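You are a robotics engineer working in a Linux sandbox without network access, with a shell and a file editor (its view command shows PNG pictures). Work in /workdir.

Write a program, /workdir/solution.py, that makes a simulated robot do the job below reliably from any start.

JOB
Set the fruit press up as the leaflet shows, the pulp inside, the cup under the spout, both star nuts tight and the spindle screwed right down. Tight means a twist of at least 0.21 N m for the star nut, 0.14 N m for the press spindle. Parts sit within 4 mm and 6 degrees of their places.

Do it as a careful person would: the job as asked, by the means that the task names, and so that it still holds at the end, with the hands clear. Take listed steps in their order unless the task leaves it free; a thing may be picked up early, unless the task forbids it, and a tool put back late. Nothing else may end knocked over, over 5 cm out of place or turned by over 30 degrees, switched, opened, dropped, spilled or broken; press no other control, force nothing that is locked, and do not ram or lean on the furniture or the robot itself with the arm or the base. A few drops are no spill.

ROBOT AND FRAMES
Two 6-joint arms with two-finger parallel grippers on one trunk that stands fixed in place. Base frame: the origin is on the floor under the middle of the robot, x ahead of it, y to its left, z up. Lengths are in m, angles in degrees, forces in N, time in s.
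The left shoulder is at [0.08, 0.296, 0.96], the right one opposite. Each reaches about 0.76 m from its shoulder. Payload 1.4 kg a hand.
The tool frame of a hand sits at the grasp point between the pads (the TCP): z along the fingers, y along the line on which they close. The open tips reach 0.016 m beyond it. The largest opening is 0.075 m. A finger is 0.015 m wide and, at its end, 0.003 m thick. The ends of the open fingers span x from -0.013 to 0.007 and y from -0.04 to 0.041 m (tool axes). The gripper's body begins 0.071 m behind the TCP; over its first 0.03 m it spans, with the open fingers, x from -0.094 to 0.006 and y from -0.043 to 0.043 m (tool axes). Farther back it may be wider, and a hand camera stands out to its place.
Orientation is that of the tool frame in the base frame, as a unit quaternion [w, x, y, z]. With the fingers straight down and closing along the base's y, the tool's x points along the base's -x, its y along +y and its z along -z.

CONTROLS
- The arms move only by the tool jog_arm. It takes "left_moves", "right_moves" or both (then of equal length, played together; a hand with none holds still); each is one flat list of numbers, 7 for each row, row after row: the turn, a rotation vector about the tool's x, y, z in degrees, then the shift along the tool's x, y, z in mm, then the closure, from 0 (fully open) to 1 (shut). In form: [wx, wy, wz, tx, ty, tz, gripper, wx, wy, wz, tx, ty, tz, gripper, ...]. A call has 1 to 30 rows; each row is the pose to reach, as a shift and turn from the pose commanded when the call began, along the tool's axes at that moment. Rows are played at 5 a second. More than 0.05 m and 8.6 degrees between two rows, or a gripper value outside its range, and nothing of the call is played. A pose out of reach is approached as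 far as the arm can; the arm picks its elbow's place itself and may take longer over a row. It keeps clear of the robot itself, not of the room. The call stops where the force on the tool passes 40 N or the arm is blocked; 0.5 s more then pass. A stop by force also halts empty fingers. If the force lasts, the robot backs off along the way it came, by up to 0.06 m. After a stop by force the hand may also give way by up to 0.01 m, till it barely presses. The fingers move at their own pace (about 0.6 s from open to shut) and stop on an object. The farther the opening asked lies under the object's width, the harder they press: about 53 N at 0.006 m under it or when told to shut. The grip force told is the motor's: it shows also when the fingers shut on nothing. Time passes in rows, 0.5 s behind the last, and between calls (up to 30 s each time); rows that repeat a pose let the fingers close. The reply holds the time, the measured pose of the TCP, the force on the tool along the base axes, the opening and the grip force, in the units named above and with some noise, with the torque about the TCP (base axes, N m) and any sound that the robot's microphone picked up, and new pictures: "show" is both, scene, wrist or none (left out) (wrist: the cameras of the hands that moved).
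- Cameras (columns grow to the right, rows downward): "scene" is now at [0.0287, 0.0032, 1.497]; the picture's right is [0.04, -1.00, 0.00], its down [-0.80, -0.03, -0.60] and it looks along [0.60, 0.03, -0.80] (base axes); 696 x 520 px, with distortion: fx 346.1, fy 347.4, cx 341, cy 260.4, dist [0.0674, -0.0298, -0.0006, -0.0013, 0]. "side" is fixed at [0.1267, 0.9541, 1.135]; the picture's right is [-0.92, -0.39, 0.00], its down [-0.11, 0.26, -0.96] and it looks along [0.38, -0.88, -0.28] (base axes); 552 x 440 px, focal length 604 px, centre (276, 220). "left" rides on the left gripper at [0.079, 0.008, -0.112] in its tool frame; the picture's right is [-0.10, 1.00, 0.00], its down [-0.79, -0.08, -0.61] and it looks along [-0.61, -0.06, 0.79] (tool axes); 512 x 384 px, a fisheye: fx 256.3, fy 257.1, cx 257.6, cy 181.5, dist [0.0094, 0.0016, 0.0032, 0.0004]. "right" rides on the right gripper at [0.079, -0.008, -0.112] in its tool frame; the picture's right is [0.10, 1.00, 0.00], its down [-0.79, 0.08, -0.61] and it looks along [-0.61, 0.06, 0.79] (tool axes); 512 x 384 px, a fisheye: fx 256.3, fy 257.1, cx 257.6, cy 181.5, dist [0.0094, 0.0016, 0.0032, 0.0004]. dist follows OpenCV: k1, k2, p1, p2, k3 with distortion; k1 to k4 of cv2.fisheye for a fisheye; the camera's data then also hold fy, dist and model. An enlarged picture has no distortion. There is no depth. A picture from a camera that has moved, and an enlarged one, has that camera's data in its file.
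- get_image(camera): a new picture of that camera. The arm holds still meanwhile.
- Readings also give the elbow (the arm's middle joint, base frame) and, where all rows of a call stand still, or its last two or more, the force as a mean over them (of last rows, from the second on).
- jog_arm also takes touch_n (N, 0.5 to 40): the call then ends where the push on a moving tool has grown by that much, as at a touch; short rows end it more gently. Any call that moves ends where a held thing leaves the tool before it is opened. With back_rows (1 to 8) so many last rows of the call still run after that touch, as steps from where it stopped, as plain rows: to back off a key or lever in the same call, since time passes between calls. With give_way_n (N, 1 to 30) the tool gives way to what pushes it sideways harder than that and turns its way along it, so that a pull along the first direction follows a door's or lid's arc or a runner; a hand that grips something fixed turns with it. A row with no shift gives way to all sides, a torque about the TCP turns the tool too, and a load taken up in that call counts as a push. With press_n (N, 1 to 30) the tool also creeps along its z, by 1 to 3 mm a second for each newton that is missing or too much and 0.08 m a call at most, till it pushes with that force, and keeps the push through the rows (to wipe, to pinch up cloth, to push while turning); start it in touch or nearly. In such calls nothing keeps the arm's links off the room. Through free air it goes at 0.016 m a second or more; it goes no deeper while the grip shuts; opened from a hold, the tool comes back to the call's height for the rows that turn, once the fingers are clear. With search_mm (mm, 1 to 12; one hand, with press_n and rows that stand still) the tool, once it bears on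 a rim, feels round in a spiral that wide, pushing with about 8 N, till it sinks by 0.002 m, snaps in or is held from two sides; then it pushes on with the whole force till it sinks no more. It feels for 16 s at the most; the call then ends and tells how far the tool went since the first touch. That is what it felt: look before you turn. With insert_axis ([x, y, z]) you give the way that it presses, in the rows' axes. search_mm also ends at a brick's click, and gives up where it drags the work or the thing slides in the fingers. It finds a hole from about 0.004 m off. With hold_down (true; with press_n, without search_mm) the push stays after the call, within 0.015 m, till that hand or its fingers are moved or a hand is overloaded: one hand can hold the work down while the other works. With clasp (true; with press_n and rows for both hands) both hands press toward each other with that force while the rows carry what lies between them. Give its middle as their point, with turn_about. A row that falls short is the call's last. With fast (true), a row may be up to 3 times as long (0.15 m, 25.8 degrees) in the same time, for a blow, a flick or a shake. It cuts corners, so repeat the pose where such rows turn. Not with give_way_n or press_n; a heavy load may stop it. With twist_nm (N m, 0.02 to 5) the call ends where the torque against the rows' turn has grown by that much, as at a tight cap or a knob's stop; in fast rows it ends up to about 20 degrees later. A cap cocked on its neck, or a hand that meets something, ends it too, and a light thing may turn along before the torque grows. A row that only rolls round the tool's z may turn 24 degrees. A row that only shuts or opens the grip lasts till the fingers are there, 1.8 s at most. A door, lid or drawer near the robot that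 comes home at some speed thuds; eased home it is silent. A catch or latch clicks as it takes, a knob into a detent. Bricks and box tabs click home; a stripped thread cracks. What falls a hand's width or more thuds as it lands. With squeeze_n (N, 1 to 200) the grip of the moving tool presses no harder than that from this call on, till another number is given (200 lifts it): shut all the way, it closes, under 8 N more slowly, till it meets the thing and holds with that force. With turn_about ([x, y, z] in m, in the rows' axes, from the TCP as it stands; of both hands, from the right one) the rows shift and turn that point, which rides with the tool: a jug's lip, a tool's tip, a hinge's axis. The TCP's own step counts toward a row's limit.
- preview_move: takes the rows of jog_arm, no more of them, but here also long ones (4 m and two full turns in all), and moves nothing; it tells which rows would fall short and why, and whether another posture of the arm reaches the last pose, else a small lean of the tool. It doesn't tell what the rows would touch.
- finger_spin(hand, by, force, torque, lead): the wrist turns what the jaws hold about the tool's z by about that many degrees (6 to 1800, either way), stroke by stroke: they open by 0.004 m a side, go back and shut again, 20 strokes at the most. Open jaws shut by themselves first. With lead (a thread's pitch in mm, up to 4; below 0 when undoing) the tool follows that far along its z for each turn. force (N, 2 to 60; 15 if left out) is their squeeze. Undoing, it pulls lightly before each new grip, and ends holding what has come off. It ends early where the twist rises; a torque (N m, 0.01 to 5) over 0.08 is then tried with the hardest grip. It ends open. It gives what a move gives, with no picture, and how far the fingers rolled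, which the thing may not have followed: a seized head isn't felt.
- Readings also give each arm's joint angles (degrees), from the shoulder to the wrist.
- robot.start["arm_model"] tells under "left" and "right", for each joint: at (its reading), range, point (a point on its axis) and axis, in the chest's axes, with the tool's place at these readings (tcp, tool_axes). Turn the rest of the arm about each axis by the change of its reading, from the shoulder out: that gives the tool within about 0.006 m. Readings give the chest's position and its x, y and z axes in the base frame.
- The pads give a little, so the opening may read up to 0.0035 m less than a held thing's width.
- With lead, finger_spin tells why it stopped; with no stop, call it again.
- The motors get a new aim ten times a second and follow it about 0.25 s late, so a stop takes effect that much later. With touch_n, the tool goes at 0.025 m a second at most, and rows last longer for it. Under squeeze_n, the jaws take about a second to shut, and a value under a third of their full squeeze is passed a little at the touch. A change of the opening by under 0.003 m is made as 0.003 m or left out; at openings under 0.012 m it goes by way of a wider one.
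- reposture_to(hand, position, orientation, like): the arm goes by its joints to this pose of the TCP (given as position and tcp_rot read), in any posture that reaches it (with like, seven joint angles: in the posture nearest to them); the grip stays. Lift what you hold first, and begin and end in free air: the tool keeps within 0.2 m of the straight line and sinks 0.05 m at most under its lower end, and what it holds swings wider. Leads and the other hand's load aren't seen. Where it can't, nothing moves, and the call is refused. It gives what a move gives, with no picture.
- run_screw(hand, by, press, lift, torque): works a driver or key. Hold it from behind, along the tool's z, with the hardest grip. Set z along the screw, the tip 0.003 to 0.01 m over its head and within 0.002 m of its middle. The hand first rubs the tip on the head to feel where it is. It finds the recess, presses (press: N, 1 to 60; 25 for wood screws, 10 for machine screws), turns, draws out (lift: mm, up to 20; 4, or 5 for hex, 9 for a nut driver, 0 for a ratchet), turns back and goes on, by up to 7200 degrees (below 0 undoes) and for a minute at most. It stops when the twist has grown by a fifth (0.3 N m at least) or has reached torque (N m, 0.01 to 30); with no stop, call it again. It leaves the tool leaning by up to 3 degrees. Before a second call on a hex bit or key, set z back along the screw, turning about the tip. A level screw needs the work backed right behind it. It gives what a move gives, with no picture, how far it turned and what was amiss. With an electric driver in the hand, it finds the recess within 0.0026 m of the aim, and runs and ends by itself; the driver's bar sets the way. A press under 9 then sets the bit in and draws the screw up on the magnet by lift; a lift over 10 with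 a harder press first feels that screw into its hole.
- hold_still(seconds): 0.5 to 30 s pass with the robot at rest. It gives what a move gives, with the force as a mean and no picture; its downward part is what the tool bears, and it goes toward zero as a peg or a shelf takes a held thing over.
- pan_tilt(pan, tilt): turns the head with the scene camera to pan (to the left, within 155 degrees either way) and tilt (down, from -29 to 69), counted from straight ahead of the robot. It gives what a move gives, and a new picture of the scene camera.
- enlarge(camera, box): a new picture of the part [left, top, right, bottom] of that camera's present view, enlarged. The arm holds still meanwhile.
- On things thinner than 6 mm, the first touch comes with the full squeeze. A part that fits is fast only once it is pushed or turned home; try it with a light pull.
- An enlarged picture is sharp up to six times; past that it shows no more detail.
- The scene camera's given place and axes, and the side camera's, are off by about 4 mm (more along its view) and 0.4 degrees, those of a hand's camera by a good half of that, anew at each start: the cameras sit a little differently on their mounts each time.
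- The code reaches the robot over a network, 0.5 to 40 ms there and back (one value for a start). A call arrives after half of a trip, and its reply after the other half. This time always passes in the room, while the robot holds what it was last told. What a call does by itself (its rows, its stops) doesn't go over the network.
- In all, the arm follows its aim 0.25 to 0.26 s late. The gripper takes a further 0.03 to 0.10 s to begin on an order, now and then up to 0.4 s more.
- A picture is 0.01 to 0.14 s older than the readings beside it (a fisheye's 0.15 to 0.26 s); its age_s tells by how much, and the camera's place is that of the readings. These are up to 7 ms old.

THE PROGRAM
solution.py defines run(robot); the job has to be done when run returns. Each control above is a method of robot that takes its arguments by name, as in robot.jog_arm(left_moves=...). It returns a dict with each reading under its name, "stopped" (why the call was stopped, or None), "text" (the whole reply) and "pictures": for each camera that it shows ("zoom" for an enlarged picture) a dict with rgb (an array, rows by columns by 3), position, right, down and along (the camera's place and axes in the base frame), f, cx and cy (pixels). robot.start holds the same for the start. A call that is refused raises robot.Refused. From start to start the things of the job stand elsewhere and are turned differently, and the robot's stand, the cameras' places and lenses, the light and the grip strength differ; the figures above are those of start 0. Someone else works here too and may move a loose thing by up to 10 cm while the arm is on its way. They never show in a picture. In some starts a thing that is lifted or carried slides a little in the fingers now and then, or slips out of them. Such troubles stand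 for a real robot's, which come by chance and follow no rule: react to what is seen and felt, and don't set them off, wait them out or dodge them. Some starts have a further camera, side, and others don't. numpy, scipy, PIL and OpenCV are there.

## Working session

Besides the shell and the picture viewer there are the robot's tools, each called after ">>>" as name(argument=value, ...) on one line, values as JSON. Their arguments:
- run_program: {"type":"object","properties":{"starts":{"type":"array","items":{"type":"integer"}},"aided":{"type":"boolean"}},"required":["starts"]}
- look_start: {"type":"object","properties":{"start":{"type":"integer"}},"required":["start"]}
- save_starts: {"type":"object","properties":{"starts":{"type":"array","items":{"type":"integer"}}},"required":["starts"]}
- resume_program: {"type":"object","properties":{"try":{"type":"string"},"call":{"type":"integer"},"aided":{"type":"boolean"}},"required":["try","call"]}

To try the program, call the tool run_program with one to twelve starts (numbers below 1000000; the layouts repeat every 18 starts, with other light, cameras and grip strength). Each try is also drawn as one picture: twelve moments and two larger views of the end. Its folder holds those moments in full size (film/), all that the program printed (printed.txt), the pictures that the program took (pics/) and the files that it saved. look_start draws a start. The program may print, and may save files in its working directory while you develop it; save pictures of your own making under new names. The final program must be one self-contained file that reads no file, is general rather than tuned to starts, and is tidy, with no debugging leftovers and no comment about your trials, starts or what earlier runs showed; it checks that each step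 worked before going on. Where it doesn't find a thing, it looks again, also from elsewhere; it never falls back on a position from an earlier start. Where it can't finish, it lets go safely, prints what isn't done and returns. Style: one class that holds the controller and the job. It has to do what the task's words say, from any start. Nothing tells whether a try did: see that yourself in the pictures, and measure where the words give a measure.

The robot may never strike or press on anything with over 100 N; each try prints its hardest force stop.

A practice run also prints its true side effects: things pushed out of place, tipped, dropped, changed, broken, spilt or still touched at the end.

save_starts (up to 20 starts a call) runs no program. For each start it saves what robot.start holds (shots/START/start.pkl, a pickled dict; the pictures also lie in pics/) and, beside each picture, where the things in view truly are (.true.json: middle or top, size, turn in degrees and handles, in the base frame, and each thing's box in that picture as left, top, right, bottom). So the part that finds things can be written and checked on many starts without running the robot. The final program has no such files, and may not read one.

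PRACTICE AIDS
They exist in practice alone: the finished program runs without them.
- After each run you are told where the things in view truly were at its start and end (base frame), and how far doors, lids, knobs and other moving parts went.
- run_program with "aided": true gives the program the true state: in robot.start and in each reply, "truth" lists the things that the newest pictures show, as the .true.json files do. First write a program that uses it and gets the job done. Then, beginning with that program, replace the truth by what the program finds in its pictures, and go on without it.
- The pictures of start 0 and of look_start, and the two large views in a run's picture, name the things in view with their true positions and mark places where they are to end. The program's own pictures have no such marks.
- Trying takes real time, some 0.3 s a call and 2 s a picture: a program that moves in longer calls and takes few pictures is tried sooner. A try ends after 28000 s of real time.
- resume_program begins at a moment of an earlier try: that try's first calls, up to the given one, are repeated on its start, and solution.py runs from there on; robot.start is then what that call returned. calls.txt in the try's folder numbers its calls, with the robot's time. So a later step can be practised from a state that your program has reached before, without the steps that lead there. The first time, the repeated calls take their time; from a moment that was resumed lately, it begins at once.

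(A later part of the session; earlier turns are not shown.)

```bash
cd /workdir && cat src/a_frames.py src/b_shapes.py src/b_z_arm.py
```

```text
"""Sets up the fruit press as its leaflet shows.

The parts are found by colour and measured by fitting their edges to the pictures. The press base serves as
the landmark on which both arms and all cameras are calibrated. Grips and paths are chosen for reach and clearance.
"""
import functools
import itertools
import math

import cv2
import numpy as np
from scipy.spatial.transform import Rotation

MM = 0.001
UP = np.array([0.0, 0.0, 1.0])


# ---------------------------------------------------------------- frames

def frame(p=(0, 0, 0), R=None):
    T = np.eye(4)
    T[:3, 3] = p
    if R is not None:
        T[:3, :3] = R
    return T


def rot(w):
    return cv2.Rodrigues(np.asarray(w, float))[0]


def rotvec(R):
    return Rotation.from_matrix(R[:3, :3]).as_rotvec()


def turns(axis, a):
    """Rotations by the angles a (radians) about one of the three axes."""
    R = np.zeros(np.shape(a) + (3, 3))
    i, j = (axis + 1) % 3, (axis + 2) % 3
    R[..., axis, axis] = 1
    R[..., i, i] = R[..., j, j] = np.cos(a)
    R[..., j, i] = np.sin(a)
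    R[..., i, j] = -np.sin(a)
    return R


def spun(axis, deg):
    return frame(R=turns(axis, math.radians(deg)))


def flat(x, y, z, yaw=0.0):
    return frame((x, y, z)) @ spun(2, yaw)


def shift(x=0.0, y=0.0, z=0.0):
    """A frame shifted by so many millimetres."""
    return frame(np.array([x, y, z]) * MM)


def raised(T, mm):
    return shift(z=mm) @ T


def inv(T):
    return frame(-T[:3, :3].T @ T[:3, 3], T[:3, :3].T)


def apply(T, P):
    return np.asarray(P, float) @ T[:3, :3].T + T[:3, 3]


def nudged(T, x):
    """T shifted by x[:3] and turned about its own origin by x[3:], both in the outer axes."""
    return frame(T[:3, 3] + x[:3], rot(x[3:]) @ T[:3, :3])


def gap_to(A, B):
    """The nudge that takes A to B."""
    return np.r_[B[:3, 3] - A[:3, 3], rotvec(B[:3, :3] @ A[:3, :3].T)]


def unit(v):
    v = np.asarray(v, float)
    return v / np.maximum(np.linalg.norm(v, axis=-1, keepdims=True), 1e-12)


def norm(v):
    return float(np.linalg.norm(v))


def heading(v):
    return math.degrees(math.atan2(v[1], v[0]))


def wrap(deg, period=360.0):
    return (deg + period / 2) % period - period / 2


def lean(T):
    return math.degrees(math.acos(min(1.0, max(-1.0, T[2, 2]))))


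def spread(mm, deg):
    """A nudge from one value or three for the shift and for the turn."""
    return np.r_[np.ones(3) * mm * MM, np.radians(np.ones(3) * deg)]


def doubt(mm, deg, T=np.eye(4), lever=(0, 0, 0)):
    """The covariance of a nudge, from standard deviations along the axes of T, for a frame that lies lever from the pivot."""
    A = np.kron(np.eye(2), T[:3, :3]) * spread(mm, deg)
    A[:3] += np.cross(A[3:].T, lever).T
    return A @ A.T


# ---------------------------------------------------------------- shapes (drawn in mm)

ANY, LIGHT, RED, DARK, WOOD, BROWN, GREY = range(7)
TINTS = np.array([[0, 0, 0], [.6, .2, .2], [1, -.5, -.5], [-.33, -.33, -.33], [.1, .9, -1], [-.2, -.4, -.4], [-.5, -.3, -.1]],
                 np.float32)
# How far a colour seen (column) stands for the colour expected (row).
LIKENESS = np.eye(7)
LIKENESS[BROWN, [WOOD, DARK]], LIKENESS[WOOD, BROWN], LIKENESS[DARK, GREY], LIKENESS[GREY, DARK] = 0.6, 0.5, 0.3, 0.3


def edge_rows(P, tangent, side, tint, faces=None):
    """Edge samples: place, tangent, the side with more of the tint, the tint, and two face normals.

    An edge with face normals counts only where it is an outline, with just one of the two faces in view.
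    """
    columns = (np.asarray(P) * MM, tangent, side, [tint]) + (faces or (np.zeros(3), np.zeros(3)))
    return np.hstack([np.broadcast_to(c, (len(P), np.shape(c)[-1])) for c in columns])


def line(a, b, side, tint, faces=None, step=4.0):
    a, b = np.array(a, float), np.array(b, float)
    n = max(2, round(norm(b - a) / step))
    return edge_rows(a + (b - a) * ((np.arange(n) + 0.5) / n)[:, None], unit(b - a), unit(side), tint, faces)


def sides(corners, z):
    """Ends and outward normal of each side of a level polygon whose corners run anticlockwise."""
    C = np.c_[np.array(corners, float), np.full(len(corners), z)]
    return [(a, b, np.cross(unit(b - a), UP)) for a, b in zip(C, np.roll(C, -1, 0))]


def outline(corners, z, tint, inward=1, trim=1.5):
    return np.vstack([line(a + trim * unit(b - a), b - trim * unit(b - a), -inward * n, tint) for a, b, n in sides(corners, z)])


def slab(corners, z0, z1, tint, trim=1.5, step=4.0):
    """The outline edges of an upright prism."""
    out = []
    for z, cap in ((z0, -UP), (z1, UP)):
        out += [line(a + trim * unit(b - a), b - trim * unit(b - a), -n - cap, tint, (n, cap), step) for a, b, n in sides(corners, z)]
    walls = sides(corners, z0)
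    if z1 - z0 > 4 * trim:
        out += [line(b + trim * UP, b + (z1 - z0 - trim) * UP, -n - m, tint, (n, m), step)
                for (_, b, n), (_, _, m) in zip(walls, walls[1:] + walls[:1])]
    return np.vstack(out)


def around(r, z, at=(0, 0), n=12):
    a = np.arange(n) * 2 * math.pi / n
    return np.c_[at[0] + r * np.cos(a), at[1] + r * np.sin(a), np.full(n, z)]


def circle(r, z, tint, side=(-1, 0), at=(0, 0), cap=0):
    """A level circle; side is (outward, upward). With cap it is a cylinder's upper (1) or lower (-1) outline."""
    n = int(np.clip(1.6 * r, 24, 90))
    out = around(1, 0, n=n)
    if cap:
        return edge_rows(around(r, z, at, n), np.cross(UP, out), -out - cap * UP, tint, (out, cap * UP))
    return edge_rows(around(r, z, at, n), np.cross(UP, out), out * side[0] + UP * side[1], tint)


def oblong(x0, x1, y0, y1):
    return [(x0, y0), (x1, y0), (x1, y1), (x0, y1)]


def decagon(apothem):
    return around(apothem / math.cos(math.pi / 10), 0, n=10)[:, :2]


def points(xs, ys, zs):
    return np.array(list(itertools.product(xs, ys, zs)), float)


def tube(r, z0, z1, bore=0.0, at=(0, 0)):
    return "tube", np.array([at[0], at[1], bore, r, z0, z1]) * MM


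def prism(corners, z0, z1):
    walls = [np.r_[n, n @ a * MM] for a, _, n in sides(corners, 0)]
    return "hull", np.vstack(walls + [[0, 0, 1, z1 * MM], [0, 0, -1, -z0 * MM]])


def shape(edges=(), barrels=(), solids=(), inside=(), outside=(), period=0, radius=0, rough=0.6):
    """A thing's model.

    barrels are upright cylinders (x, y, r, z0, z1, tint), whose outlines depend on the view; inside lists
    (colour, points) that the thing covers and outside points just clear of it; period is the turn after which it
    looks the same (0 if it is round), radius bounds it from its origin and rough tells how far it may miss the thing.
    """
    return {"edges": np.vstack([np.zeros((0, 16)), *edges]), "barrels": list(barrels), "solids": list(solids),
            "inside": [(c, np.vstack(P) * MM) for c, *P in inside], "outside": np.vstack([np.zeros((0, 3)), *outside]) * MM,
            "period": period, "radius": radius * MM, "rough": rough * MM}


def joined(model, parts):
    """The model with the edges and solids of parts (model, frame) that sit level on it."""
    edges, solids = [model["edges"]], list(model["solids"])
    for part, T in parts:
        E = part["edges"].copy()
        for first in (0, 3, 6, 10, 13):
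            E[:, first:first + 3] = E[:, first:first + 3] @ T[:3, :3].T + T[:3, 3] * (first == 0)
        edges.append(E)
        for kind, s in part["solids"]:
            if kind == "hull":
                solids.append((kind, np.c_[s[:, :3] @ T[:3, :3].T, s[:, 3] + s[:, :3] @ T[:3, :3].T @ T[:3, 3]]))
            else:
                solids.append((kind, np.r_[apply(T, [*s[:2], 0])[:2], s[2:4], s[4:] + T[2, 3]]))
    return dict(model, edges=np.vstack(edges), solids=solids)


def edges_from(model, eye):
    out = [model["edges"]]
    for x, y, r, z0, z1, tint in model["barrels"]:
        d = eye[:2] / MM - (x, y)
        half = math.degrees(math.acos(min(1.0, r / max(norm(d), 1e-6))))
        for s in (1, -1):
            e = spun(2, heading(d) + s * half)[:3, 0]
            out.append(line(e * r + [x, y, z0], e * r + [x, y, z1], -e, tint, step=3))
    return np.vstack(out)


def hidden(solids, P, eye, skin=0.4 * MM):
    """Which of the points P lie behind one of the solids, each shrunk by skin, as seen from eye."""
    D = eye - P
    out = np.zeros(len(P), bool)
    for kind, s in solids:
        if kind == "hull":
            rate = D @ s[:, :3].T
            t = (s[:, 3] - skin - P @ s[:, :3].T) / np.where(np.abs(rate) < 1e-9, 1e-9, rate)
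            enter = np.where(rate <= -1e-9, t, 0).max(1).clip(0)
            out |= enter < np.where(rate > -1e-9, t, 1).min(1).clip(None, 1)
        else:
            dz = np.where(np.abs(D[:, 2]) < 1e-9, 1e-9, D[:, 2])
            ta, tb = (s[4] + skin - P[:, 2]) / dz, (s[5] - skin - P[:, 2]) / dz
            t0, t1 = np.minimum(ta, tb).clip(0), np.maximum(ta, tb).clip(None, 1)
            q, d = P[:, :2] - s[:2], D[:, :2]
            tm = np.clip(-(q * d).sum(1) / ((d * d).sum(1) + 1e-12), t0, np.maximum(t0, t1))
            r0, r1, rm = (np.hypot(*(q + d * t[:, None]).T) for t in (t0, t1, tm))
            out |= (t0 < t1) & (rm < s[3] - skin) & (np.maximum(r0, r1) > s[2] + skin)
    return out


def distance(solids, P):
    """Distance from the points P to the nearest of the solids, negative inside."""
    out = np.full(len(P), np.inf)
    for kind, s in solids:
        if kind == "hull":
            d = (P @ s[:, :3].T - s[:, 3]).max(1)
        else:
            r = np.hypot(P[:, 0] - s[0], P[:, 1] - s[1])
            across = np.maximum(r - s[3], s[2] - r) if s[2] else r - s[3]
            along = np.maximum(s[4] - P[:, 2], P[:, 2] - s[5])
            d = np.hypot(across.clip(0), along.clip(0)) + np.maximum(across, along).clip(None, 0)
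        out = np.minimum(out, d)
    return out


# ---------------------------------------------------------------- arm geometry

HANDS = ("left", "right")
SIDE = {"left": 1, "right": -1}
UPPER_ARM, FOREARM, WRIST = 0.264, math.hypot(0.245, 0.06), 0.074
FOREARM_KINK = math.atan2(0.06, 0.245)
TCP_FROM_WRIST = np.array([0.044, 0.0, 0.1663])
TOOL_AXES = np.array([[0.0, 0, 1], [0, 1, 0], [-1, 0, 0]])
JOINT_LOW = np.radians([-148, -88, 22, -88, -88, -118])
JOINT_HIGH = np.radians([148, 118, 175, 88, 88, 118])
JOINT_STIFFNESS = np.array([80.0, 80, 80, 10, 10, 10])
JOINT_FRICTION = np.radians([0.28, 1.15, 0.95, 0.75, 0.75, 0.58])
JOINT_SCATTER = np.radians([0.08, 0.2, 0.25, 0.2, 0.13, 0.13])


def chain(shoulder, q):
    """Tool frames for joint angles q (..., 6), with a point on each joint's axis and its direction."""
    q = np.asarray(q, float)
    R1 = turns(2, q[..., 0])
    fore = q[..., 1] + q[..., 2] - math.pi / 2
    R4 = R1 @ turns(1, fore + q[..., 3])
    R5 = R4 @ turns(2, q[..., 4])
    p2 = shoulder + 0.02 * R1[..., 0]
    p3 = p2 + UPPER_ARM * (R1 @ turns(1, q[..., 1]))[..., 2]
    p4 = p3 + FOREARM * (R1 @ turns(1, fore - FOREARM_KINK))[..., 0]
    p5 = p4 + WRIST * R4[..., 0]
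    T = np.zeros(q.shape[:-1] + (4, 4))
    T[..., :3, :3] = R5 @ turns(0, q[..., 5]) @ TOOL_AXES
    T[..., :3, 3] = p5 + T[..., :3, :3] @ TCP_FROM_WRIST
    T[..., 3, 3] = 1
    points = np.stack([p2 * 0 + shoulder, p2, p3, p4, p5, p5], -2)
    return T, points, np.stack([R1[..., 2], R1[..., 1], R1[..., 1], R1[..., 1], R4[..., 2], R5[..., 0]], -2)


def joints_for(shoulder, T):
    """Joint angles that bring the tool to the frames T (..., 4, 4); a frame out of reach straightens the elbow."""
    w = T[..., :3, 3] - T[..., :3, :3] @ TCP_FROM_WRIST - shoulder
    q1 = np.arctan2(w[..., 1], w[..., 0])
    M = turns(2, -q1) @ T[..., :3, :3] @ TOOL_AXES.T
    pitch = np.arctan2(-M[..., 2, 0], M[..., 0, 0])
    r = np.hypot(w[..., 0], w[..., 1]) - 0.02 - WRIST * np.cos(pitch)
    z = w[..., 2] + WRIST * np.sin(pitch)
    bend = np.arccos(np.clip((r * r + z * z - UPPER_ARM ** 2 - FOREARM ** 2) / (2 * UPPER_ARM * FOREARM), -1, 1))
    q2 = np.arctan2(r, z) - np.arctan2(FOREARM * np.sin(bend), UPPER_ARM + FOREARM * np.cos(bend))
    q3 = bend + FOREARM_KINK
    q4 = (pitch - q2 - q3 + 1.5 * math.pi) % (2 * math.pi) - math.pi
    return np.stack([q1, q2, q3, q4, np.arcsin(M[..., 1, 0].clip(-1, 1)), np.arctan2(-M[..., 1, 2], M[..., 1, 1])], -1)


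def joint_room(q):
    """Degrees left to the nearest joint limit."""
    return np.degrees(np.minimum(q - JOINT_LOW, JOINT_HIGH - q).min(-1))


def hand_frame(p, yaw, tilt=0.0):
    """The tool at p with level jaws, its fingers tilted from straight down toward the heading yaw."""
    return frame(p) @ spun(2, yaw) @ spun(1, 180 - tilt)


def jacobian(shoulder, q, point):
    """How a point that rides with the tool is nudged by each joint."""
    _, P, axes = chain(shoulder, q)
    return np.vstack([np.cross(axes, point - P).T, axes.T])


# ---------------------------------------------------------------- the gripper (tool frame, mm)

FULL_OPENING = 75.0
# Along a finger: z, the x of its two edges, its thickness.
FINGER = np.array([[16, -8, 4, 3], [8, -13, 6, 5], [0, -17, 6, 7.5], [-20, -30, 6, 15], [-40, -46, 6, 23], [-58, -70, 6, 27], [-71, -94, 6, 27]])


@functools.lru_cache(maxsize=None)
def hand_spheres(side, opening):
    """Spheres (x, y, z, radius) in metres that cover the hand; those away from the fingertips include a margin."""
    out = []
    for z in (16, 12, 8, 4, 0, -5, -10, -16, -23, -31, -40, -49, -58, -66):
        x0, x1, thickness = (np.interp(-z, -FINGER[:, 0], FINGER[:, k]) for k in (1, 2, 3))
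        r = min(thickness / 2, 7.0)
        for x in np.linspace(x0 + r, x1 - r, math.ceil((x1 - x0) / (1.2 * r + 2))):
            out += [(x, s * (opening / 2 + y), z, r + max(0, -z - 30) / 12) for s in (1, -1) for y in {r, thickness - r}]
    out += [(x, y, -81, 16) for x in np.linspace(-83, -5, 6) for y in np.linspace(-32, 32, 5)]
    out += [(-44, 0, z, 36) for z in (-115, -140, -165)] + [(-80, 0, -112, 20)]
    out += [(x, 8 * side, -122, 11) for x in range(0, 80, 12)] + [(86, 8 * side, -121, 19)]
    return np.array(out) * MM


def hand_solids(opening):
    """The fingers and the gripper's body, as they hide things from a camera."""
    solids = [prism(oblong(-94, 6, -70, 70), -190, -62)]
    for s, (near, far) in itertools.product((1, -1), ((0, 2), (2, 4), (4, 6))):
        (z0, x0, _, t0), (z1, x1, _, t1) = FINGER[near], FINGER[far]
        back, outer = unit([z1 - z0, 0, x0 - x1]), unit([0, s * (z0 - z1), t1 - t0])
        planes = [[0, 0, 1, z0], [0, 0, -1, -z1], [1, 0, 0, 6], [0, -s, 0, -opening / 2], [*back, back @ [x0, 0, z0]],
                  [*outer, outer @ [0, s * (opening / 2 + t0), z0]]]
        solids.append(("hull", np.array(planes) * [1, 1, 1, MM]))
    return solids


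def arm_spheres(shoulder, Q, spheres):
    """For each posture in Q the centres of the hand's spheres, the wrist's and the forearm's, and their radii."""
    T, P, axes = chain(shoulder, Q)
    links = [P[:, 4] + 0.07 * axes[:, 4], P[:, 4] + 0.035 * axes[:, 4], (P[:, 3] + P[:, 4]) / 2]
    links += [P[:, 3] + t * (P[:, 2] - P[:, 3]) for t in (0, 0.2, 0.4)]
    centres = np.einsum("qij,nj->qni", T[:, :3, :3], spheres[:, :3]) + T[:, None, :3, 3]
    return np.concatenate([centres, np.stack(links, 1)], 1), np.r_[spheres[:, 3], np.full(len(links), 0.05)]
```

```bash
cd /workdir && cat src/c_parts.py src/d_pictures.py
```

```text
# ---------------------------------------------------------------- the parts (mm)

POST_Y, POST_SHOULDER, STUD_TOP = 86.4, 168.0, 197.0
RING_TOP, SLOT_RADIUS, WELL_FLOOR = 69.3, 50.7, 52.0
STAVE_WIDTH, STAVE_THICKNESS, STAVE_LENGTH = 24.0, 9.0, 90.0
RACK_POCKETS = [shift(x, y, 6) for y in (-26, 26) for x in (-72, -36, 0, 36, 72)]
RACK_TOP, BLOCK_TOP = 25.0, 48.0
SPINDLE_THREAD, SPINDLE_COLLAR, KNOB_BOTTOM, KNOB_TOP, KNOB_RADIUS = 45.0, 57.0, 70.0, 83.0, 26.0


def base_shape():
    foot = [(-74, -60), (-46, -104), (46, -104), (134, -34), (134, 34), (46, 104), (-46, 104), (-74, 60)]
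    edges = [slab(foot, 0, 4.6, RED, 6, 6), circle(72, 64.7, ANY)[3:-2], circle(68, 64.7, LIGHT, (1, 0))[3:-2],
             circle(72, 47.3, LIGHT, (0, 1))[3:-2], outline(decagon(42.4), RING_TOP, LIGHT, -1, 2),
             outline(decagon(59.6), RING_TOP, LIGHT, 1, 2), outline(oblong(71.3, 74.3, -16, 16), 12.9, LIGHT, 1, 1)]
    edges += [outline(np.array(oblong(46, 55.5, -12.4, 12.4)) @ spun(2, 18 + 36 * k)[:2, :2].T, RING_TOP, LIGHT, -1, 2)
              for k in range(10)]
    solids = [prism(foot, 0, 4.6), tube(72, 47.3, WELL_FLOOR), tube(72, 47.3, 64.7, 68), tube(59.6, 47.3, RING_TOP, 44),
              prism(oblong(60, 90, -10, 10), 47.3, 63), tube(24, 0, 47.3)]
    barrels = []
    for s in (1, -1):
        at, rail = (0, s * POST_Y), oblong(84, 124, s * 29 - 2, s * 29 + 2)
        edges += [circle(7, POST_SHOULDER, ANY, at=at)[::2], circle(3.3, STUD_TOP, ANY, at=at)[::2], outline(rail, 12.9, LIGHT, 1, 1)]
        barrels += [(*at, 7, 120, 160, ANY), (*at, 4, 176, 192, ANY)]
        solids += [tube(7, 0, POST_SHOULDER, 0, at), tube(4, 0, STUD_TOP, 0, at), tube(11, 0, 20, 0, at), prism(rail, 0, 12.9)]
    rim = np.vstack([np.linspace(a, b, 5)[:-1] for a, b, _ in sides(foot, 3)])
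    return shape(edges, barrels, solids, [(RED, around(64, 62), rim * [0.92, 0.92, 1])], [rim * [1.09, 1.09, 1]], 360, 220)


def stave_shape():
    section = oblong(-STAVE_WIDTH / 2, STAVE_WIDTH / 2, -STAVE_THICKNESS / 2, STAVE_THICKNESS / 2)
    edges = slab(section, 0, STAVE_LENGTH, WOOD, 2.5, 2.5)
    ends = np.abs(edges[:, 5]) < 0.5
    edges[ends, :3] -= 0.9 * MM * edges[ends, 10:13]
    return shape([edges, outline(oblong(-11, 11, -3.6, 3.6), STAVE_LENGTH, ANY, trim=1)], [], [prism(section, 0, STAVE_LENGTH)],
                 [(WOOD, points([0, -8, 8], [0], [45, 8, 26, 64, 82]))],
                 [points([-19, 19], [0], [15, 45, 75]), points([0], [0], [-8, 98])], 180, 92)


def rack_shape(filled):
    """The rack with a stave in each of the pockets listed."""
    body, stave = oblong(-96.2, 96.2, -46, 46), stave_shape()
    edges, solids = [slab(body, 0, RACK_TOP, BROWN, 3, 5)], [prism(body, 0, RACK_TOP)]
    inside = [(BROWN, points([-90, 90], [0, -38, 38], [20]), points([-54, -18, 18, 54], [-40, 40], [20]))]
    for k in filled:
        x, y, z = RACK_POCKETS[k][:3, 3] / MM
        edges.append(stave["edges"][(stave["edges"][:, 2] > 0.08) | (stave["edges"][:, 2] > 0.02) & (np.arange(len(stave["edges"])) % 3 == 0)] + np.r_[RACK_POCKETS[k][:3, 3], np.zeros(13)])
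        solids.append(prism(oblong(x - 12, x + 12, y - 4.5, y + 4.5), z, z + STAVE_LENGTH))
        inside.append((WOOD, points([x], [y], [55, 88])))
    return shape(edges, [], solids, inside, [points([-110, 110], [-30, 0, 30], [12]), points([-70, 0, 70], [-58, 58], [12])], 360, 150)


def spindle_shape():
    middle, neck = (KNOB_BOTTOM + KNOB_TOP) / 2, SPINDLE_COLLAR + 5
    return shape([circle(KNOB_RADIUS, KNOB_TOP - 0.5, DARK, cap=1), circle(KNOB_RADIUS, KNOB_BOTTOM + 0.5, DARK, cap=-1),
                  circle(2.5, 0, ANY, cap=-1)[::3], circle(10, SPINDLE_COLLAR, ANY, cap=-1), circle(10, neck, ANY)],
                 [(0, 0, KNOB_RADIUS, KNOB_BOTTOM + 2, KNOB_TOP - 2, DARK), (0, 0, 4.9, 4, SPINDLE_THREAD - 2, ANY),
                  (0, 0, 9, neck + 1, KNOB_BOTTOM - 1, DARK)],
                 [tube(4.9, 0, SPINDLE_COLLAR), tube(9.3, SPINDLE_COLLAR, KNOB_BOTTOM), tube(KNOB_RADIUS, KNOB_BOTTOM, KNOB_TOP)],
                 [(DARK, points([0], [0], [middle]), around(20, KNOB_BOTTOM + 3), around(20, KNOB_TOP - 3)),
                  (GREY, points([0], [0], [6, 16, 26, 36, 46]))],
                 [points([0], [-34, 34], [middle]), points([0], [-26, 26], [KNOB_BOTTOM - 14, KNOB_TOP + 12])], 0, 88, 1.4)


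def beam_shape():
    bar = oblong(-102, 102, -15, 15)
    edges = [slab(bar, 0, 16, RED, 5), circle(12, 24, WOOD), circle(6.1, 24, WOOD, (1, 0))]
    edges += [circle(4.4, 16, LIGHT, (1, 0), (s * POST_Y, 0)) for s in (1, -1)]
    return shape(edges, [], [prism(bar, 0, 16), tube(12, 0, 24)],
                 [(RED, points([-30, 30, -60, 60, -96, 96], [-10, 10], [14])), (WOOD, around(9, 24, n=4))],
                 [points([-80, -30, 30, 80], [-26, 26], [8]), points([-113, 113], [-8, 8], [8])], 180, 106)


def block_shape():
    body = oblong(-28, 28, -28, 28)
    return shape([slab(body, 0, BLOCK_TOP, BROWN), circle(6.4, BLOCK_TOP, LIGHT, (1, 0))], [], [prism(body, 0, BLOCK_TOP)],
                 [(BROWN, points([-22, 22], [-22, 22], [BLOCK_TOP - 3, 4]), around(14, BLOCK_TOP, n=4))], [around(48, 26)], 90, 68)


SHAPES = {
    "base": base_shape(), "stave": stave_shape(), "spindle": spindle_shape(), "beam": beam_shape(), "block": block_shape(),
    "rack": rack_shape([]),
    "strainer": shape([circle(40.9, 18, ANY), circle(37.8, 18, ANY), circle(41.4, 0, ANY, cap=-1), circle(32, 4, ANY)], [],
                      [tube(41.5, 0, 18, 37.5), tube(41.5, 0, 4)],
                      [(GREY, around(12, 4, n=6), around(26, 5), around(37, 12))], [around(53, 9)], 0, 46),
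    "parcel": shape([circle(27.3, 54, WOOD, cap=1), circle(26, 0, WOOD, cap=-1)], [(0, 0, 29.3, 14, 44, WOOD)], [tube(29.5, 0, 54)],
                    [(WOOD, points([0], [0], [54, 42]), around(23, 52), around(23, 4))], [around(50, 27)], 0, 62, 2.0),
    "hoop": shape([circle(62.5, 16, ANY), circle(47, 16, ANY), circle(62.5, 0, GREY, cap=-1), circle(47, 12.5, ANY)], [],
                  [tube(62.5, 0, 16, 58.5), tube(62.5, 12.5, 16, 47)],
                  [(GREY, around(52, 16, n=18), around(59, 16, n=18))], [around(25, 8), around(74, 8)], 0, 66),
    "plate": shape([circle(44.5, 13, WOOD, cap=1), circle(44.5, 0, WOOD, cap=-1), circle(12.8, 34, ANY), circle(8.7, 34, ANY),
                    circle(12.8, 13, DARK, cap=-1)], [(0, 0, 12.8, 15, 32, DARK)], [tube(44.5, 0, 13), tube(12.8, 0, 34)],
                   [(WOOD, around(39, 12, n=16)), (DARK, around(6, 30, n=6))], [around(55, 6)], 0, 48),
    "cup": shape([circle(25, 40, ANY), circle(22.4, 40, LIGHT, (1, 0)), circle(25, 0, ANY, cap=-1)], [(0, 0, 25, 4, 36, ANY)],
                 [tube(25, 0, 40, 22.4), tube(25, 0, 3)],
                 [(GREY, points([0], [0], [40]), around(9, 40, n=6), around(18, 40))], [around(44, 20)], 0, 48),
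    "nut": shape([circle(14.6, 15.2, DARK, cap=1), circle(14.4, 4.5, DARK, cap=-1), circle(11.3, 0, DARK, cap=-1)],
                 [(0, 0, 14.4, 5.5, 14.5, DARK)], [tube(14.5, 4.5, 15.2), tube(11.3, 0, 16.5)],
                 [(DARK, points([0], [0], [10]), around(11.5, 10, n=12))], [around(24, 9), around(31, 9)], 0, 23),
}


def kind_of(name):
    return name.rstrip("0123456789")


def lying_spindle():
    """The spindle's frame when it rests on its tip and, at the origin, on its knob's rim; the tip is toward x."""
    slope = math.degrees(math.atan2(KNOB_RADIUS - 4.9, KNOB_BOTTOM - 3))
    return spun(1, slope - 90) @ shift(KNOB_RADIUS, 0, -KNOB_BOTTOM)


# ---------------------------------------------------------------- how the parts are held and where they go

PAD = np.array([-2.0, 0.0, 10.0])


def grips(point, yaws, tilts, width, opening, cost=0.0):
    """Ways to hold a thing with the pads' ends at a point of it: the tool's frame in the thing's, and the jaws' widths."""
    return [{"pose": hand_frame(np.array(point) * MM, yaw, tilt) @ shift(*-PAD), "width": width, "opening": opening,
             "cost": cost + (tilt / 100) ** 2} for yaw in yaws for tilt in tilts]


def wall_grips(radius, z, tilts, width, opening, cost=0.0):
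    return [g for s in (1, -1) for g in grips((0, s * radius, z), [0], tilts, width, opening, cost)]


TILTS = range(-24, 73, 6)
GRIPS = {
    "strainer": wall_grips(38, 15, TILTS, 7.5, 20),
    "parcel": grips((0, 0, 34), [0], TILTS, 59, 75),
    "stave": (grips((0, 0, 72), [0], TILTS, 9, 19) + grips((0, 0, 79), [0], TILTS, 9, 17, 0.3)
              + grips((0, 0, 76), [90], TILTS, 24, 30, 0.3) + grips((0, 0, 84), [90], TILTS, 24, 29, 0.7)),
    "hoop": wall_grips(54.7, 13, TILTS, 15.5, 28),
    "plate": grips((0, 0, 24), [0], TILTS, 25.5, 40),
    "beam": (grips((0, 0, 10.5), [0], TILTS, 30, 46) + [g for x in (25, -25) for g in grips((x, 0, 10.5), [0], TILTS, 30, 46, 0.3)]),
    "nut": grips((0, 0, 11), [0], TILTS, 29, 42),
    "spindle": grips((0, 0, 75), [0], range(-24, 103, 6), 52, 68),
    "cup": grips((0, 0, 28), [0], TILTS, 50, 64) + wall_grips(23.7, 35, TILTS, 2.6, 15, 0.5),
}
SQUEEZE = {"parcel": 6, "cup": 15, "strainer": 25}
WEIGHT = {"beam": 1.5, "parcel": 1.2, "spindle": 0.8, "hoop": 0.8}


def seat(pose, entry, play, approaches, drops=(0,)):
    """A part's place on the base.

    entry is the height over it where the part meets its guide, and play the room that it has there. It comes by one
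    of the approaches, each a list of shifts from its place, and may be let go at one of the heights drops.
    """
    return {"pose": pose, "entry": entry, "play": play, "approaches": approaches, "drops": drops}


def from_above(height):
    return [[(0, 0, height)]]


SLOT_FLOOR, PULP_FLOOR, BUSH_TOP = WELL_FLOOR, WELL_FLOOR + 3, POST_SHOULDER + 24
SLOTS = [seat(spun(2, 36 * k - 72) @ shift(0, SLOT_RADIUS, SLOT_FLOOR), RING_TOP - SLOT_FLOOR, 0.6, [[(0, 28, 36), (0, 0, 27)], [(0, 0, 100)]], (0, 6))
         for k in range(10)]
STUDS = [seat(shift(0, s * POST_Y, STUD_TOP - 3), 3, 0.7, from_above(22)) for s in (1, -1)]
SEATS = {
    "strainer": seat(shift(z=WELL_FLOOR), RING_TOP - WELL_FLOOR, 0.6, from_above(35), (0, 4, 7, 10)),
    "parcel": seat(shift(z=PULP_FLOOR), 15, 1.2, from_above(35)),
    "hoop": seat(shift(z=SLOT_FLOOR + STAVE_LENGTH - 12.5), 12.5, 0.7, from_above(30), (0, 4, 7)),
    "plate": seat(shift(z=PULP_FLOOR + 54), SLOT_FLOOR + STAVE_LENGTH + 3.5 - PULP_FLOOR - 54, 0.7, from_above(54), (0, 6)),
    "beam": seat(shift(z=POST_SHOULDER) @ spun(2, 90), STUD_TOP - POST_SHOULDER, 0.5, from_above(44), (0, 8)),
    "spindle": seat(shift(z=BUSH_TOP - SPINDLE_THREAD), SPINDLE_THREAD, 0.7, from_above(62), (0, 10)),
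    "cup": seat(shift(100.5, 0, 4.6), 0, 1.0, [[(28, 0, 30), (24, 0, 1.5)]]),
}


# ---------------------------------------------------------------- pictures
# A picture is the robot's dict with one more entry: "frame", the camera's calibrated place.

GRID = 0.004
INDEPENDENT_EDGES = 30


def camera_frame(pic):
    R = np.array([pic["right"], pic["down"], pic["along"]], float).T
    return frame(pic["position"], Rotation.from_matrix(R).as_matrix())


def pixels(pic, P):
    C = apply(inv(pic["frame"]), P)
    z = np.maximum(C[..., 2], 1e-3)
    x, y = C[..., 0] / z, C[..., 1] / z
    k = pic.get("dist")
    if k is not None and pic.get("model") == "fisheye":
        r = np.hypot(x, y) + 1e-9
        t = np.arctan(r)
        s = t * (1 + k[0] * t ** 2 + k[1] * t ** 4 + k[2] * t ** 6 + k[3] * t ** 8) / r
        x, y = x * s, y * s
    elif k is not None:
        q = np.minimum(x * x + y * y, 2.5)
        s = 1 + k[0] * q + k[1] * q * q + k[4] * q ** 3
        x, y = x * s + 2 * k[2] * x * y + k[3] * (q + 2 * x * x), y * s + k[2] * (q + 2 * y * y) + 2 * k[3] * x * y
    return np.stack([pic["cx"] + pic["f"] * x, pic["cy"] + pic.get("fy", pic["f"]) * y], -1)


def in_picture(pic, U, margin=3):
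    h, w = pic["rgb"].shape[:2]
    return (U[..., 0] > margin) & (U[..., 0] < w - margin) & (U[..., 1] > margin) & (U[..., 1] < h - margin)


def sample(image, U):
    U = U.astype(np.float32) - 0.5
    return cv2.remap(image, U[..., 0], U[..., 1], cv2.INTER_LINEAR, borderMode=cv2.BORDER_REPLICATE)


def smoothed(pic, sigma):
    if ("smooth", sigma) not in pic:
        pic["smooth", sigma] = cv2.GaussianBlur(pic["rgb"].astype(np.float32), (0, 0), sigma)
    return pic["smooth", sigma]


def colours(pic):
    """Each pixel's colour class, judged against the bare table around it (which is LIGHT)."""
    if "colours" not in pic:
        rgb = smoothed(pic, 0.7) + 4
        small = cv2.resize(rgb, None, fx=0.125, fy=0.125, interpolation=cv2.INTER_AREA)
        level = small.min(2)
        size = int(np.clip(0.018 * pic["f"] / (pic["frame"][2, 3] - 0.6), 11, 61)) | 1
        closed = cv2.morphologyEx(level, cv2.MORPH_CLOSE, np.ones((size, size), np.uint8))
        bare = (level > 0.6 * small.max(2)) & (level > 0.9 * closed) & (level > 0.4 * np.percentile(level, 90))
        weight = bare.astype(np.float32)[..., None] + 1e-6
        sums = [cv2.GaussianBlur(a, (0, 0), size / 5) + 1e-3 * a.mean((0, 1)) for a in (small * weight, weight.repeat(3, 2))]
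        r, g, b = cv2.split(rgb / cv2.resize(sums[0] / sums[1], rgb.shape[1::-1]))
        warm = r > 1.3 * b
        pic["colours"] = np.select([r > 1.9 * g, warm & (g > 1.32 * b), warm, np.maximum(r, b) < 0.47, (r < 0.86) | (b > 1.1 * r)],
                                   [RED, WOOD, BROWN, DARK, GREY], LIGHT).astype(np.uint8)
    return pic["colours"]


def colours_at(pic, P):
    """The colour classes at the points P; ANY outside the picture."""
    U = pixels(pic, P)
    seen = in_picture(pic, U, 1)
    U = np.where(seen[..., None], U, 0).astype(int)
    return np.where(seen, colours(pic)[U[..., 1], U[..., 0]], ANY)


def colour_match(pic, model, T, offsets=np.zeros((1, 3))):
    """How well the model's colours fit the picture at T, for each of the offsets: 1 at best."""
    hits = [LIKENESS[colour, colours_at(pic, apply(T, P) + offsets[:, None])] for colour, P in model["inside"]]
    spills = LIKENESS[model["inside"][0][0], colours_at(pic, apply(T, model["outside"]) + offsets[:, None])]
    return np.hstack(hits).mean(1) - 0.5 * spills.mean(1)


def candidates(pic, model, rest, ground, others, count=5):
    """The frames where the model's colours fit best, for a thing that lies as rest does on one of the points ground."""
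    colour, anchor = model["inside"][0][0], apply(rest, model["inside"][0][1][0])
    ground = ground[LIKENESS[colour, colours_at(pic, ground + anchor[2] * UP)] > 0.45]
    ground = ground[unblocked(ground + anchor[2] * UP, pic["frame"][:3, 3], others)]
    period = model["period"] if lean(rest) < 1 else 360
    found = []
    for yaw in np.arange(0, period, 6 if model["radius"] > 0.1 else 10) if period else [0]:
        T = spun(2, yaw) @ frame(-anchor * [1, 1, 0]) @ rest
        score = colour_match(pic, model, T, ground)
        found += [(score[i], frame(ground[i]) @ T) for i in np.argsort(-score)[:12 if period else 400] if score[i] > 0.4]
    best = []
    for score, T in sorted(found, key=lambda f: -f[0]):
        if len(best) < count and all(norm(T[:3, 3] - B[:3, 3]) > 0.012 or norm(T[:3, 0] - B[:3, 0]) > 0.3 for B in best):
            best.append(T)
    return best


def unblocked(P, eye, blockers):
    """Which of the points P are hidden from eye by none of the blockers (solids, frame, skin)."""
    keep = np.ones(len(P), bool)
    for solids, B, skin in blockers:
        keep[keep] = ~hidden(solids, apply(inv(B), P[keep]), apply(inv(B), eye), skin)
    return keep


def seen_edges(pic, model, T, blockers=()):
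    eye = apply(inv(T), pic["frame"][:3, 3])
    E = edges_from(model, eye)
    view = unit(eye - E[:, :3])
    E = E[((view * E[:, 10:13]).sum(1) * (view * E[:, 13:16]).sum(1) <= 0) & (np.abs((view * E[:, 3:6]).sum(1)) < 0.97)]
    E = E[in_picture(pic, pixels(pic, apply(T, E[:, :3])))]
    E = E[~hidden(model["solids"], E[:, :3] + 2 * MM * (E[:, 10:13] + E[:, 13:16]), eye)]
    return E[unblocked(apply(T, E[:, :3]), pic["frame"][:3, 3], blockers)]


def edge_geometry(pic, E, T):
    """Pixels, picture normals, and how far each edge moves along its normal for a nudge of T."""
    P = apply(T, E[:, :3])
    U = pixels(pic, P)
    G = np.stack([(pixels(pic, P + 1e-5 * e) - U) * 1e5 for e in np.eye(3)], -1)
    t = unit(np.einsum("nij,nj->ni", G, E[:, 3:6] @ T[:3, :3].T))
    n = np.c_[-t[:, 1], t[:, 0]]
    n *= np.where(np.einsum("ni,nij,nj->n", n, G, E[:, 6:9] @ T[:3, :3].T) < 0, -1.0, 1.0)[:, None]
    G = np.einsum("ni,nij->nj", n, G)
    return U, n, np.c_[G, np.cross(P - T[:3, 3], G)]


def contrast(E, step, level):
    """How strongly each colour step (edge, place, colour) at this level of brightness speaks for its edge."""
    step, tint = step / (level.max(2, keepdims=True) + 40), E[:, 9].astype(int)
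    g = np.einsum("nsc,nc->ns", step, TINTS[tint])
    g[tint == ANY] = 0.58 * np.linalg.norm(step[tint == ANY], axis=2)
    return g


def likely_frames(pic, model, prior, covariance, blockers, random, count):
    """Of many frames drawn around prior, those at which the model's edges meet the most contrast."""
    E = seen_edges(pic, model, prior, blockers)
    if len(E) < 12:
        return []
    E = E[::1 + len(E) // 160]
    n, P = edge_geometry(pic, E, prior)[1], apply(prior, E[:, :3])
    X = random.multivariate_normal(np.zeros(6), 1.5 * covariance, 900)
    moves = X[:, :3] + np.cross(X[:, 3:], (P - prior[:3, 3])[:, None])
    U = pixels(pic, P[:, None] + moves)
    width = float(np.clip(round(0.12 * np.einsum("ni,nsi->ns", n, U).std(1).mean()), 1, 6))
    a, b = (sample(smoothed(pic, 0.7 * width), U + s * width * n[:, None]) for s in (1, -1))
    score = np.sqrt(contrast(E, a - b, (a + b) / 2).clip(0, 0.15)).mean(0)
    best = []
    for i in np.argsort(-score)[:100]:
        if len(best) < count and all(np.abs(U[:, i] - U[:, k]).mean() > 1.5 * width for k in best):
            best.append(i)
    return [nudged(prior, X[i]) for i in best]


def find_edges(pic, E, U, n, reach):
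    """Offset of the likeliest edge within reach pixels along each normal, and its strength (0 where there is none)."""
    stride = 1.0 if reach < 9 else 2.0 if reach < 24 else 3.0
    s = np.arange(-math.ceil(reach / stride) - 2, math.ceil(reach / stride) + 3) * stride
    image, t = smoothed(pic, 0.7 * stride), np.c_[-n[:, 1], n[:, 0]]
    V = sum(sample(image, (U + t * w * stride)[:, None] + n[:, None] * s[None, :, None]) for w in (-1.5, 0, 1.5)) / 3
    g = contrast(E, V[:, 2:] - V[:, :-2], V[:, 1:-1])
    a, b, c, s = g[:, :-2], g[:, 1:-1], g[:, 2:], s[2:-2]
    merit = np.where((b >= a) & (b > c) & (b > 0.025), np.sqrt(b.clip(0, 0.35)) * np.exp(-0.8 * (s / reach) ** 2), 0)
    i, k = np.arange(len(E)), merit.argmax(1)
    a, b, c, found = a[i, k], b[i, k], c[i, k], merit[i, k] > 0
    return np.where(found, s[k] + stride * 0.5 * (a - c) / np.minimum(a - 2 * b + c, -1e-9), 0), np.where(found, b, 0)


def fit_edges(pic, model, prior, covariance, blockers=(), start=None, reach=0.008):
    """Fits the model's edges to the picture, from start and searching reach metres wide at first.

    Gives the frame, the share of the edges that were met there, and the information that they hold on its nudge.
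    """
    T = prior if start is None else start
    scale = pic["f"] / norm(T[:3, 3] - pic["frame"][:3, 3])
    finest = max(2.0, model["rough"] * scale)
    stiffness = np.linalg.inv(covariance)
    for step, width in enumerate([*np.geomspace(max(min(reach * scale, 45), finest), finest, 7), finest]):
        if step % 2 == 0:
            E = seen_edges(pic, model, T, blockers)
        if len(E) < 12:
            return prior, 0.0, np.zeros((6, 6))
        U, n, J = edge_geometry(pic, E, T)
        d, strength = find_edges(pic, E, U, n, width)
        x, pull = np.zeros(6), stiffness @ gap_to(prior, T)
        for _ in range(4):
            w = np.sqrt(strength.clip(0, 0.2) / 0.2) / (1 + ((d - J @ x) / (0.3 * width)) ** 2) / (0.5 * width) ** 2
            w *= min(1.0, INDEPENDENT_EDGES / len(E)) * (width / finest) ** 2
            H = J.T @ (J * w[:, None])
            x = np.linalg.solve(H + stiffness, J.T @ (w * d) - pull)
        T = nudged(T, x)
    return T, float(np.mean((np.abs(d - J @ x) < 0.6 * finest) & (strength > 0))), H


def best_fit(pic, model, prior, covariance, blockers, random):
    """Fits the model from prior and, unless that meets nearly all its edges, from other likely frames."""
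    width = math.sqrt(np.trace(covariance[:3, :3]))
    fits = [fit_edges(pic, model, prior, covariance, blockers, reach=min(0.015, 0.001 + width))]
    for start in likely_frames(pic, model, prior, covariance, blockers, random, 5) if fits[0][1] < 0.88 else ():
        fits.append(fit_edges(pic, model, prior, covariance, blockers, start, 0.001 + 0.25 * width))
    return max(fits, key=lambda f: f[1] - 0.004 * gap_to(prior, f[0]) @ np.linalg.solve(covariance, gap_to(prior, f[0])))


def patches_on(pic, height, classes, least):
    """A level grid of points, and the outlines (in grid steps) of the patches of these colours at least so wide on it."""
    X, Y = np.meshgrid(np.arange(0.16, 1.1, GRID), np.arange(-0.9, 0.9, GRID), indexing="ij")
    P = np.stack([X, Y, np.full(X.shape, height)], -1)
    size = round(least / GRID)
    mask = cv2.morphologyEx(np.isin(colours_at(pic, P), classes).astype(np.uint8), cv2.MORPH_OPEN, np.ones((size, size), np.uint8))
    return P, cv2.findContours(mask, cv2.RETR_EXTERNAL, cv2.CHAIN_APPROX_SIMPLE)[0]


def table_top(pic, height):
    """A grid of points on the table: within the common outline of the large bare patches in the picture."""
    P, patches = patches_on(pic, height, [LIGHT], 0.036)
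    large = [c for c in patches if cv2.contourArea(c) * GRID ** 2 > 0.06]
    inside = np.ones(P.shape[:2], np.uint8)
    if large:
        inside = cv2.dilate(cv2.fillConvexPoly(0 * inside, cv2.convexHull(np.vstack(large)), 1), np.ones((7, 7), np.uint8))
    return P[inside > 0]


def leaflet_shape(pic, base, blockers):
    """The standing leaflet as an obstacle: the room over the reddish drawings that show beyond the base."""
    P, patches = patches_on(pic, base[2, 3], [RED, BROWN], 0.008)
    spots = [P[c[:, 0, 1], c[:, 0, 0]] for c in patches if cv2.contourArea(c) * GRID ** 2 < 0.01]
    spots = [s for s in spots if s[:, 0].min() > base[0, 3] + 0.15 and np.abs(s[:, 1] - base[1, 3]).max() < 0.4
             and unblocked(s.mean(0)[None], pic["frame"][:3, 3], blockers)[0]]
    if len(spots) < 3:
        return shape(radius=2000)
    grown = (np.vstack(spots)[:, None] + around(0.04, 0))[..., :2].reshape(-1, 2) / MM
    corners = cv2.boxPoints(cv2.minAreaRect(grown.astype(np.float32)))
    return shape(solids=[prism(sorted(corners, key=lambda c: heading(c - corners.mean(0))), 0, 300)], radius=2000)


def find_thing(pic, model, rests, ground, others, blockers):
    """Searches the picture for a thing that lies in one of the ways rests; gives (score, frame) for each likely place."""
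    found = []
    for rest in rests:
        for guess in candidates(pic, model, rest, ground, others):
            T, share, _ = fit_edges(pic, model, guess, doubt((6, 6, 0.5), (0.3, 0.3, 6)), blockers, reach=0.006)
            found.append((share + colour_match(pic, model, T)[0], T))
    return found
```

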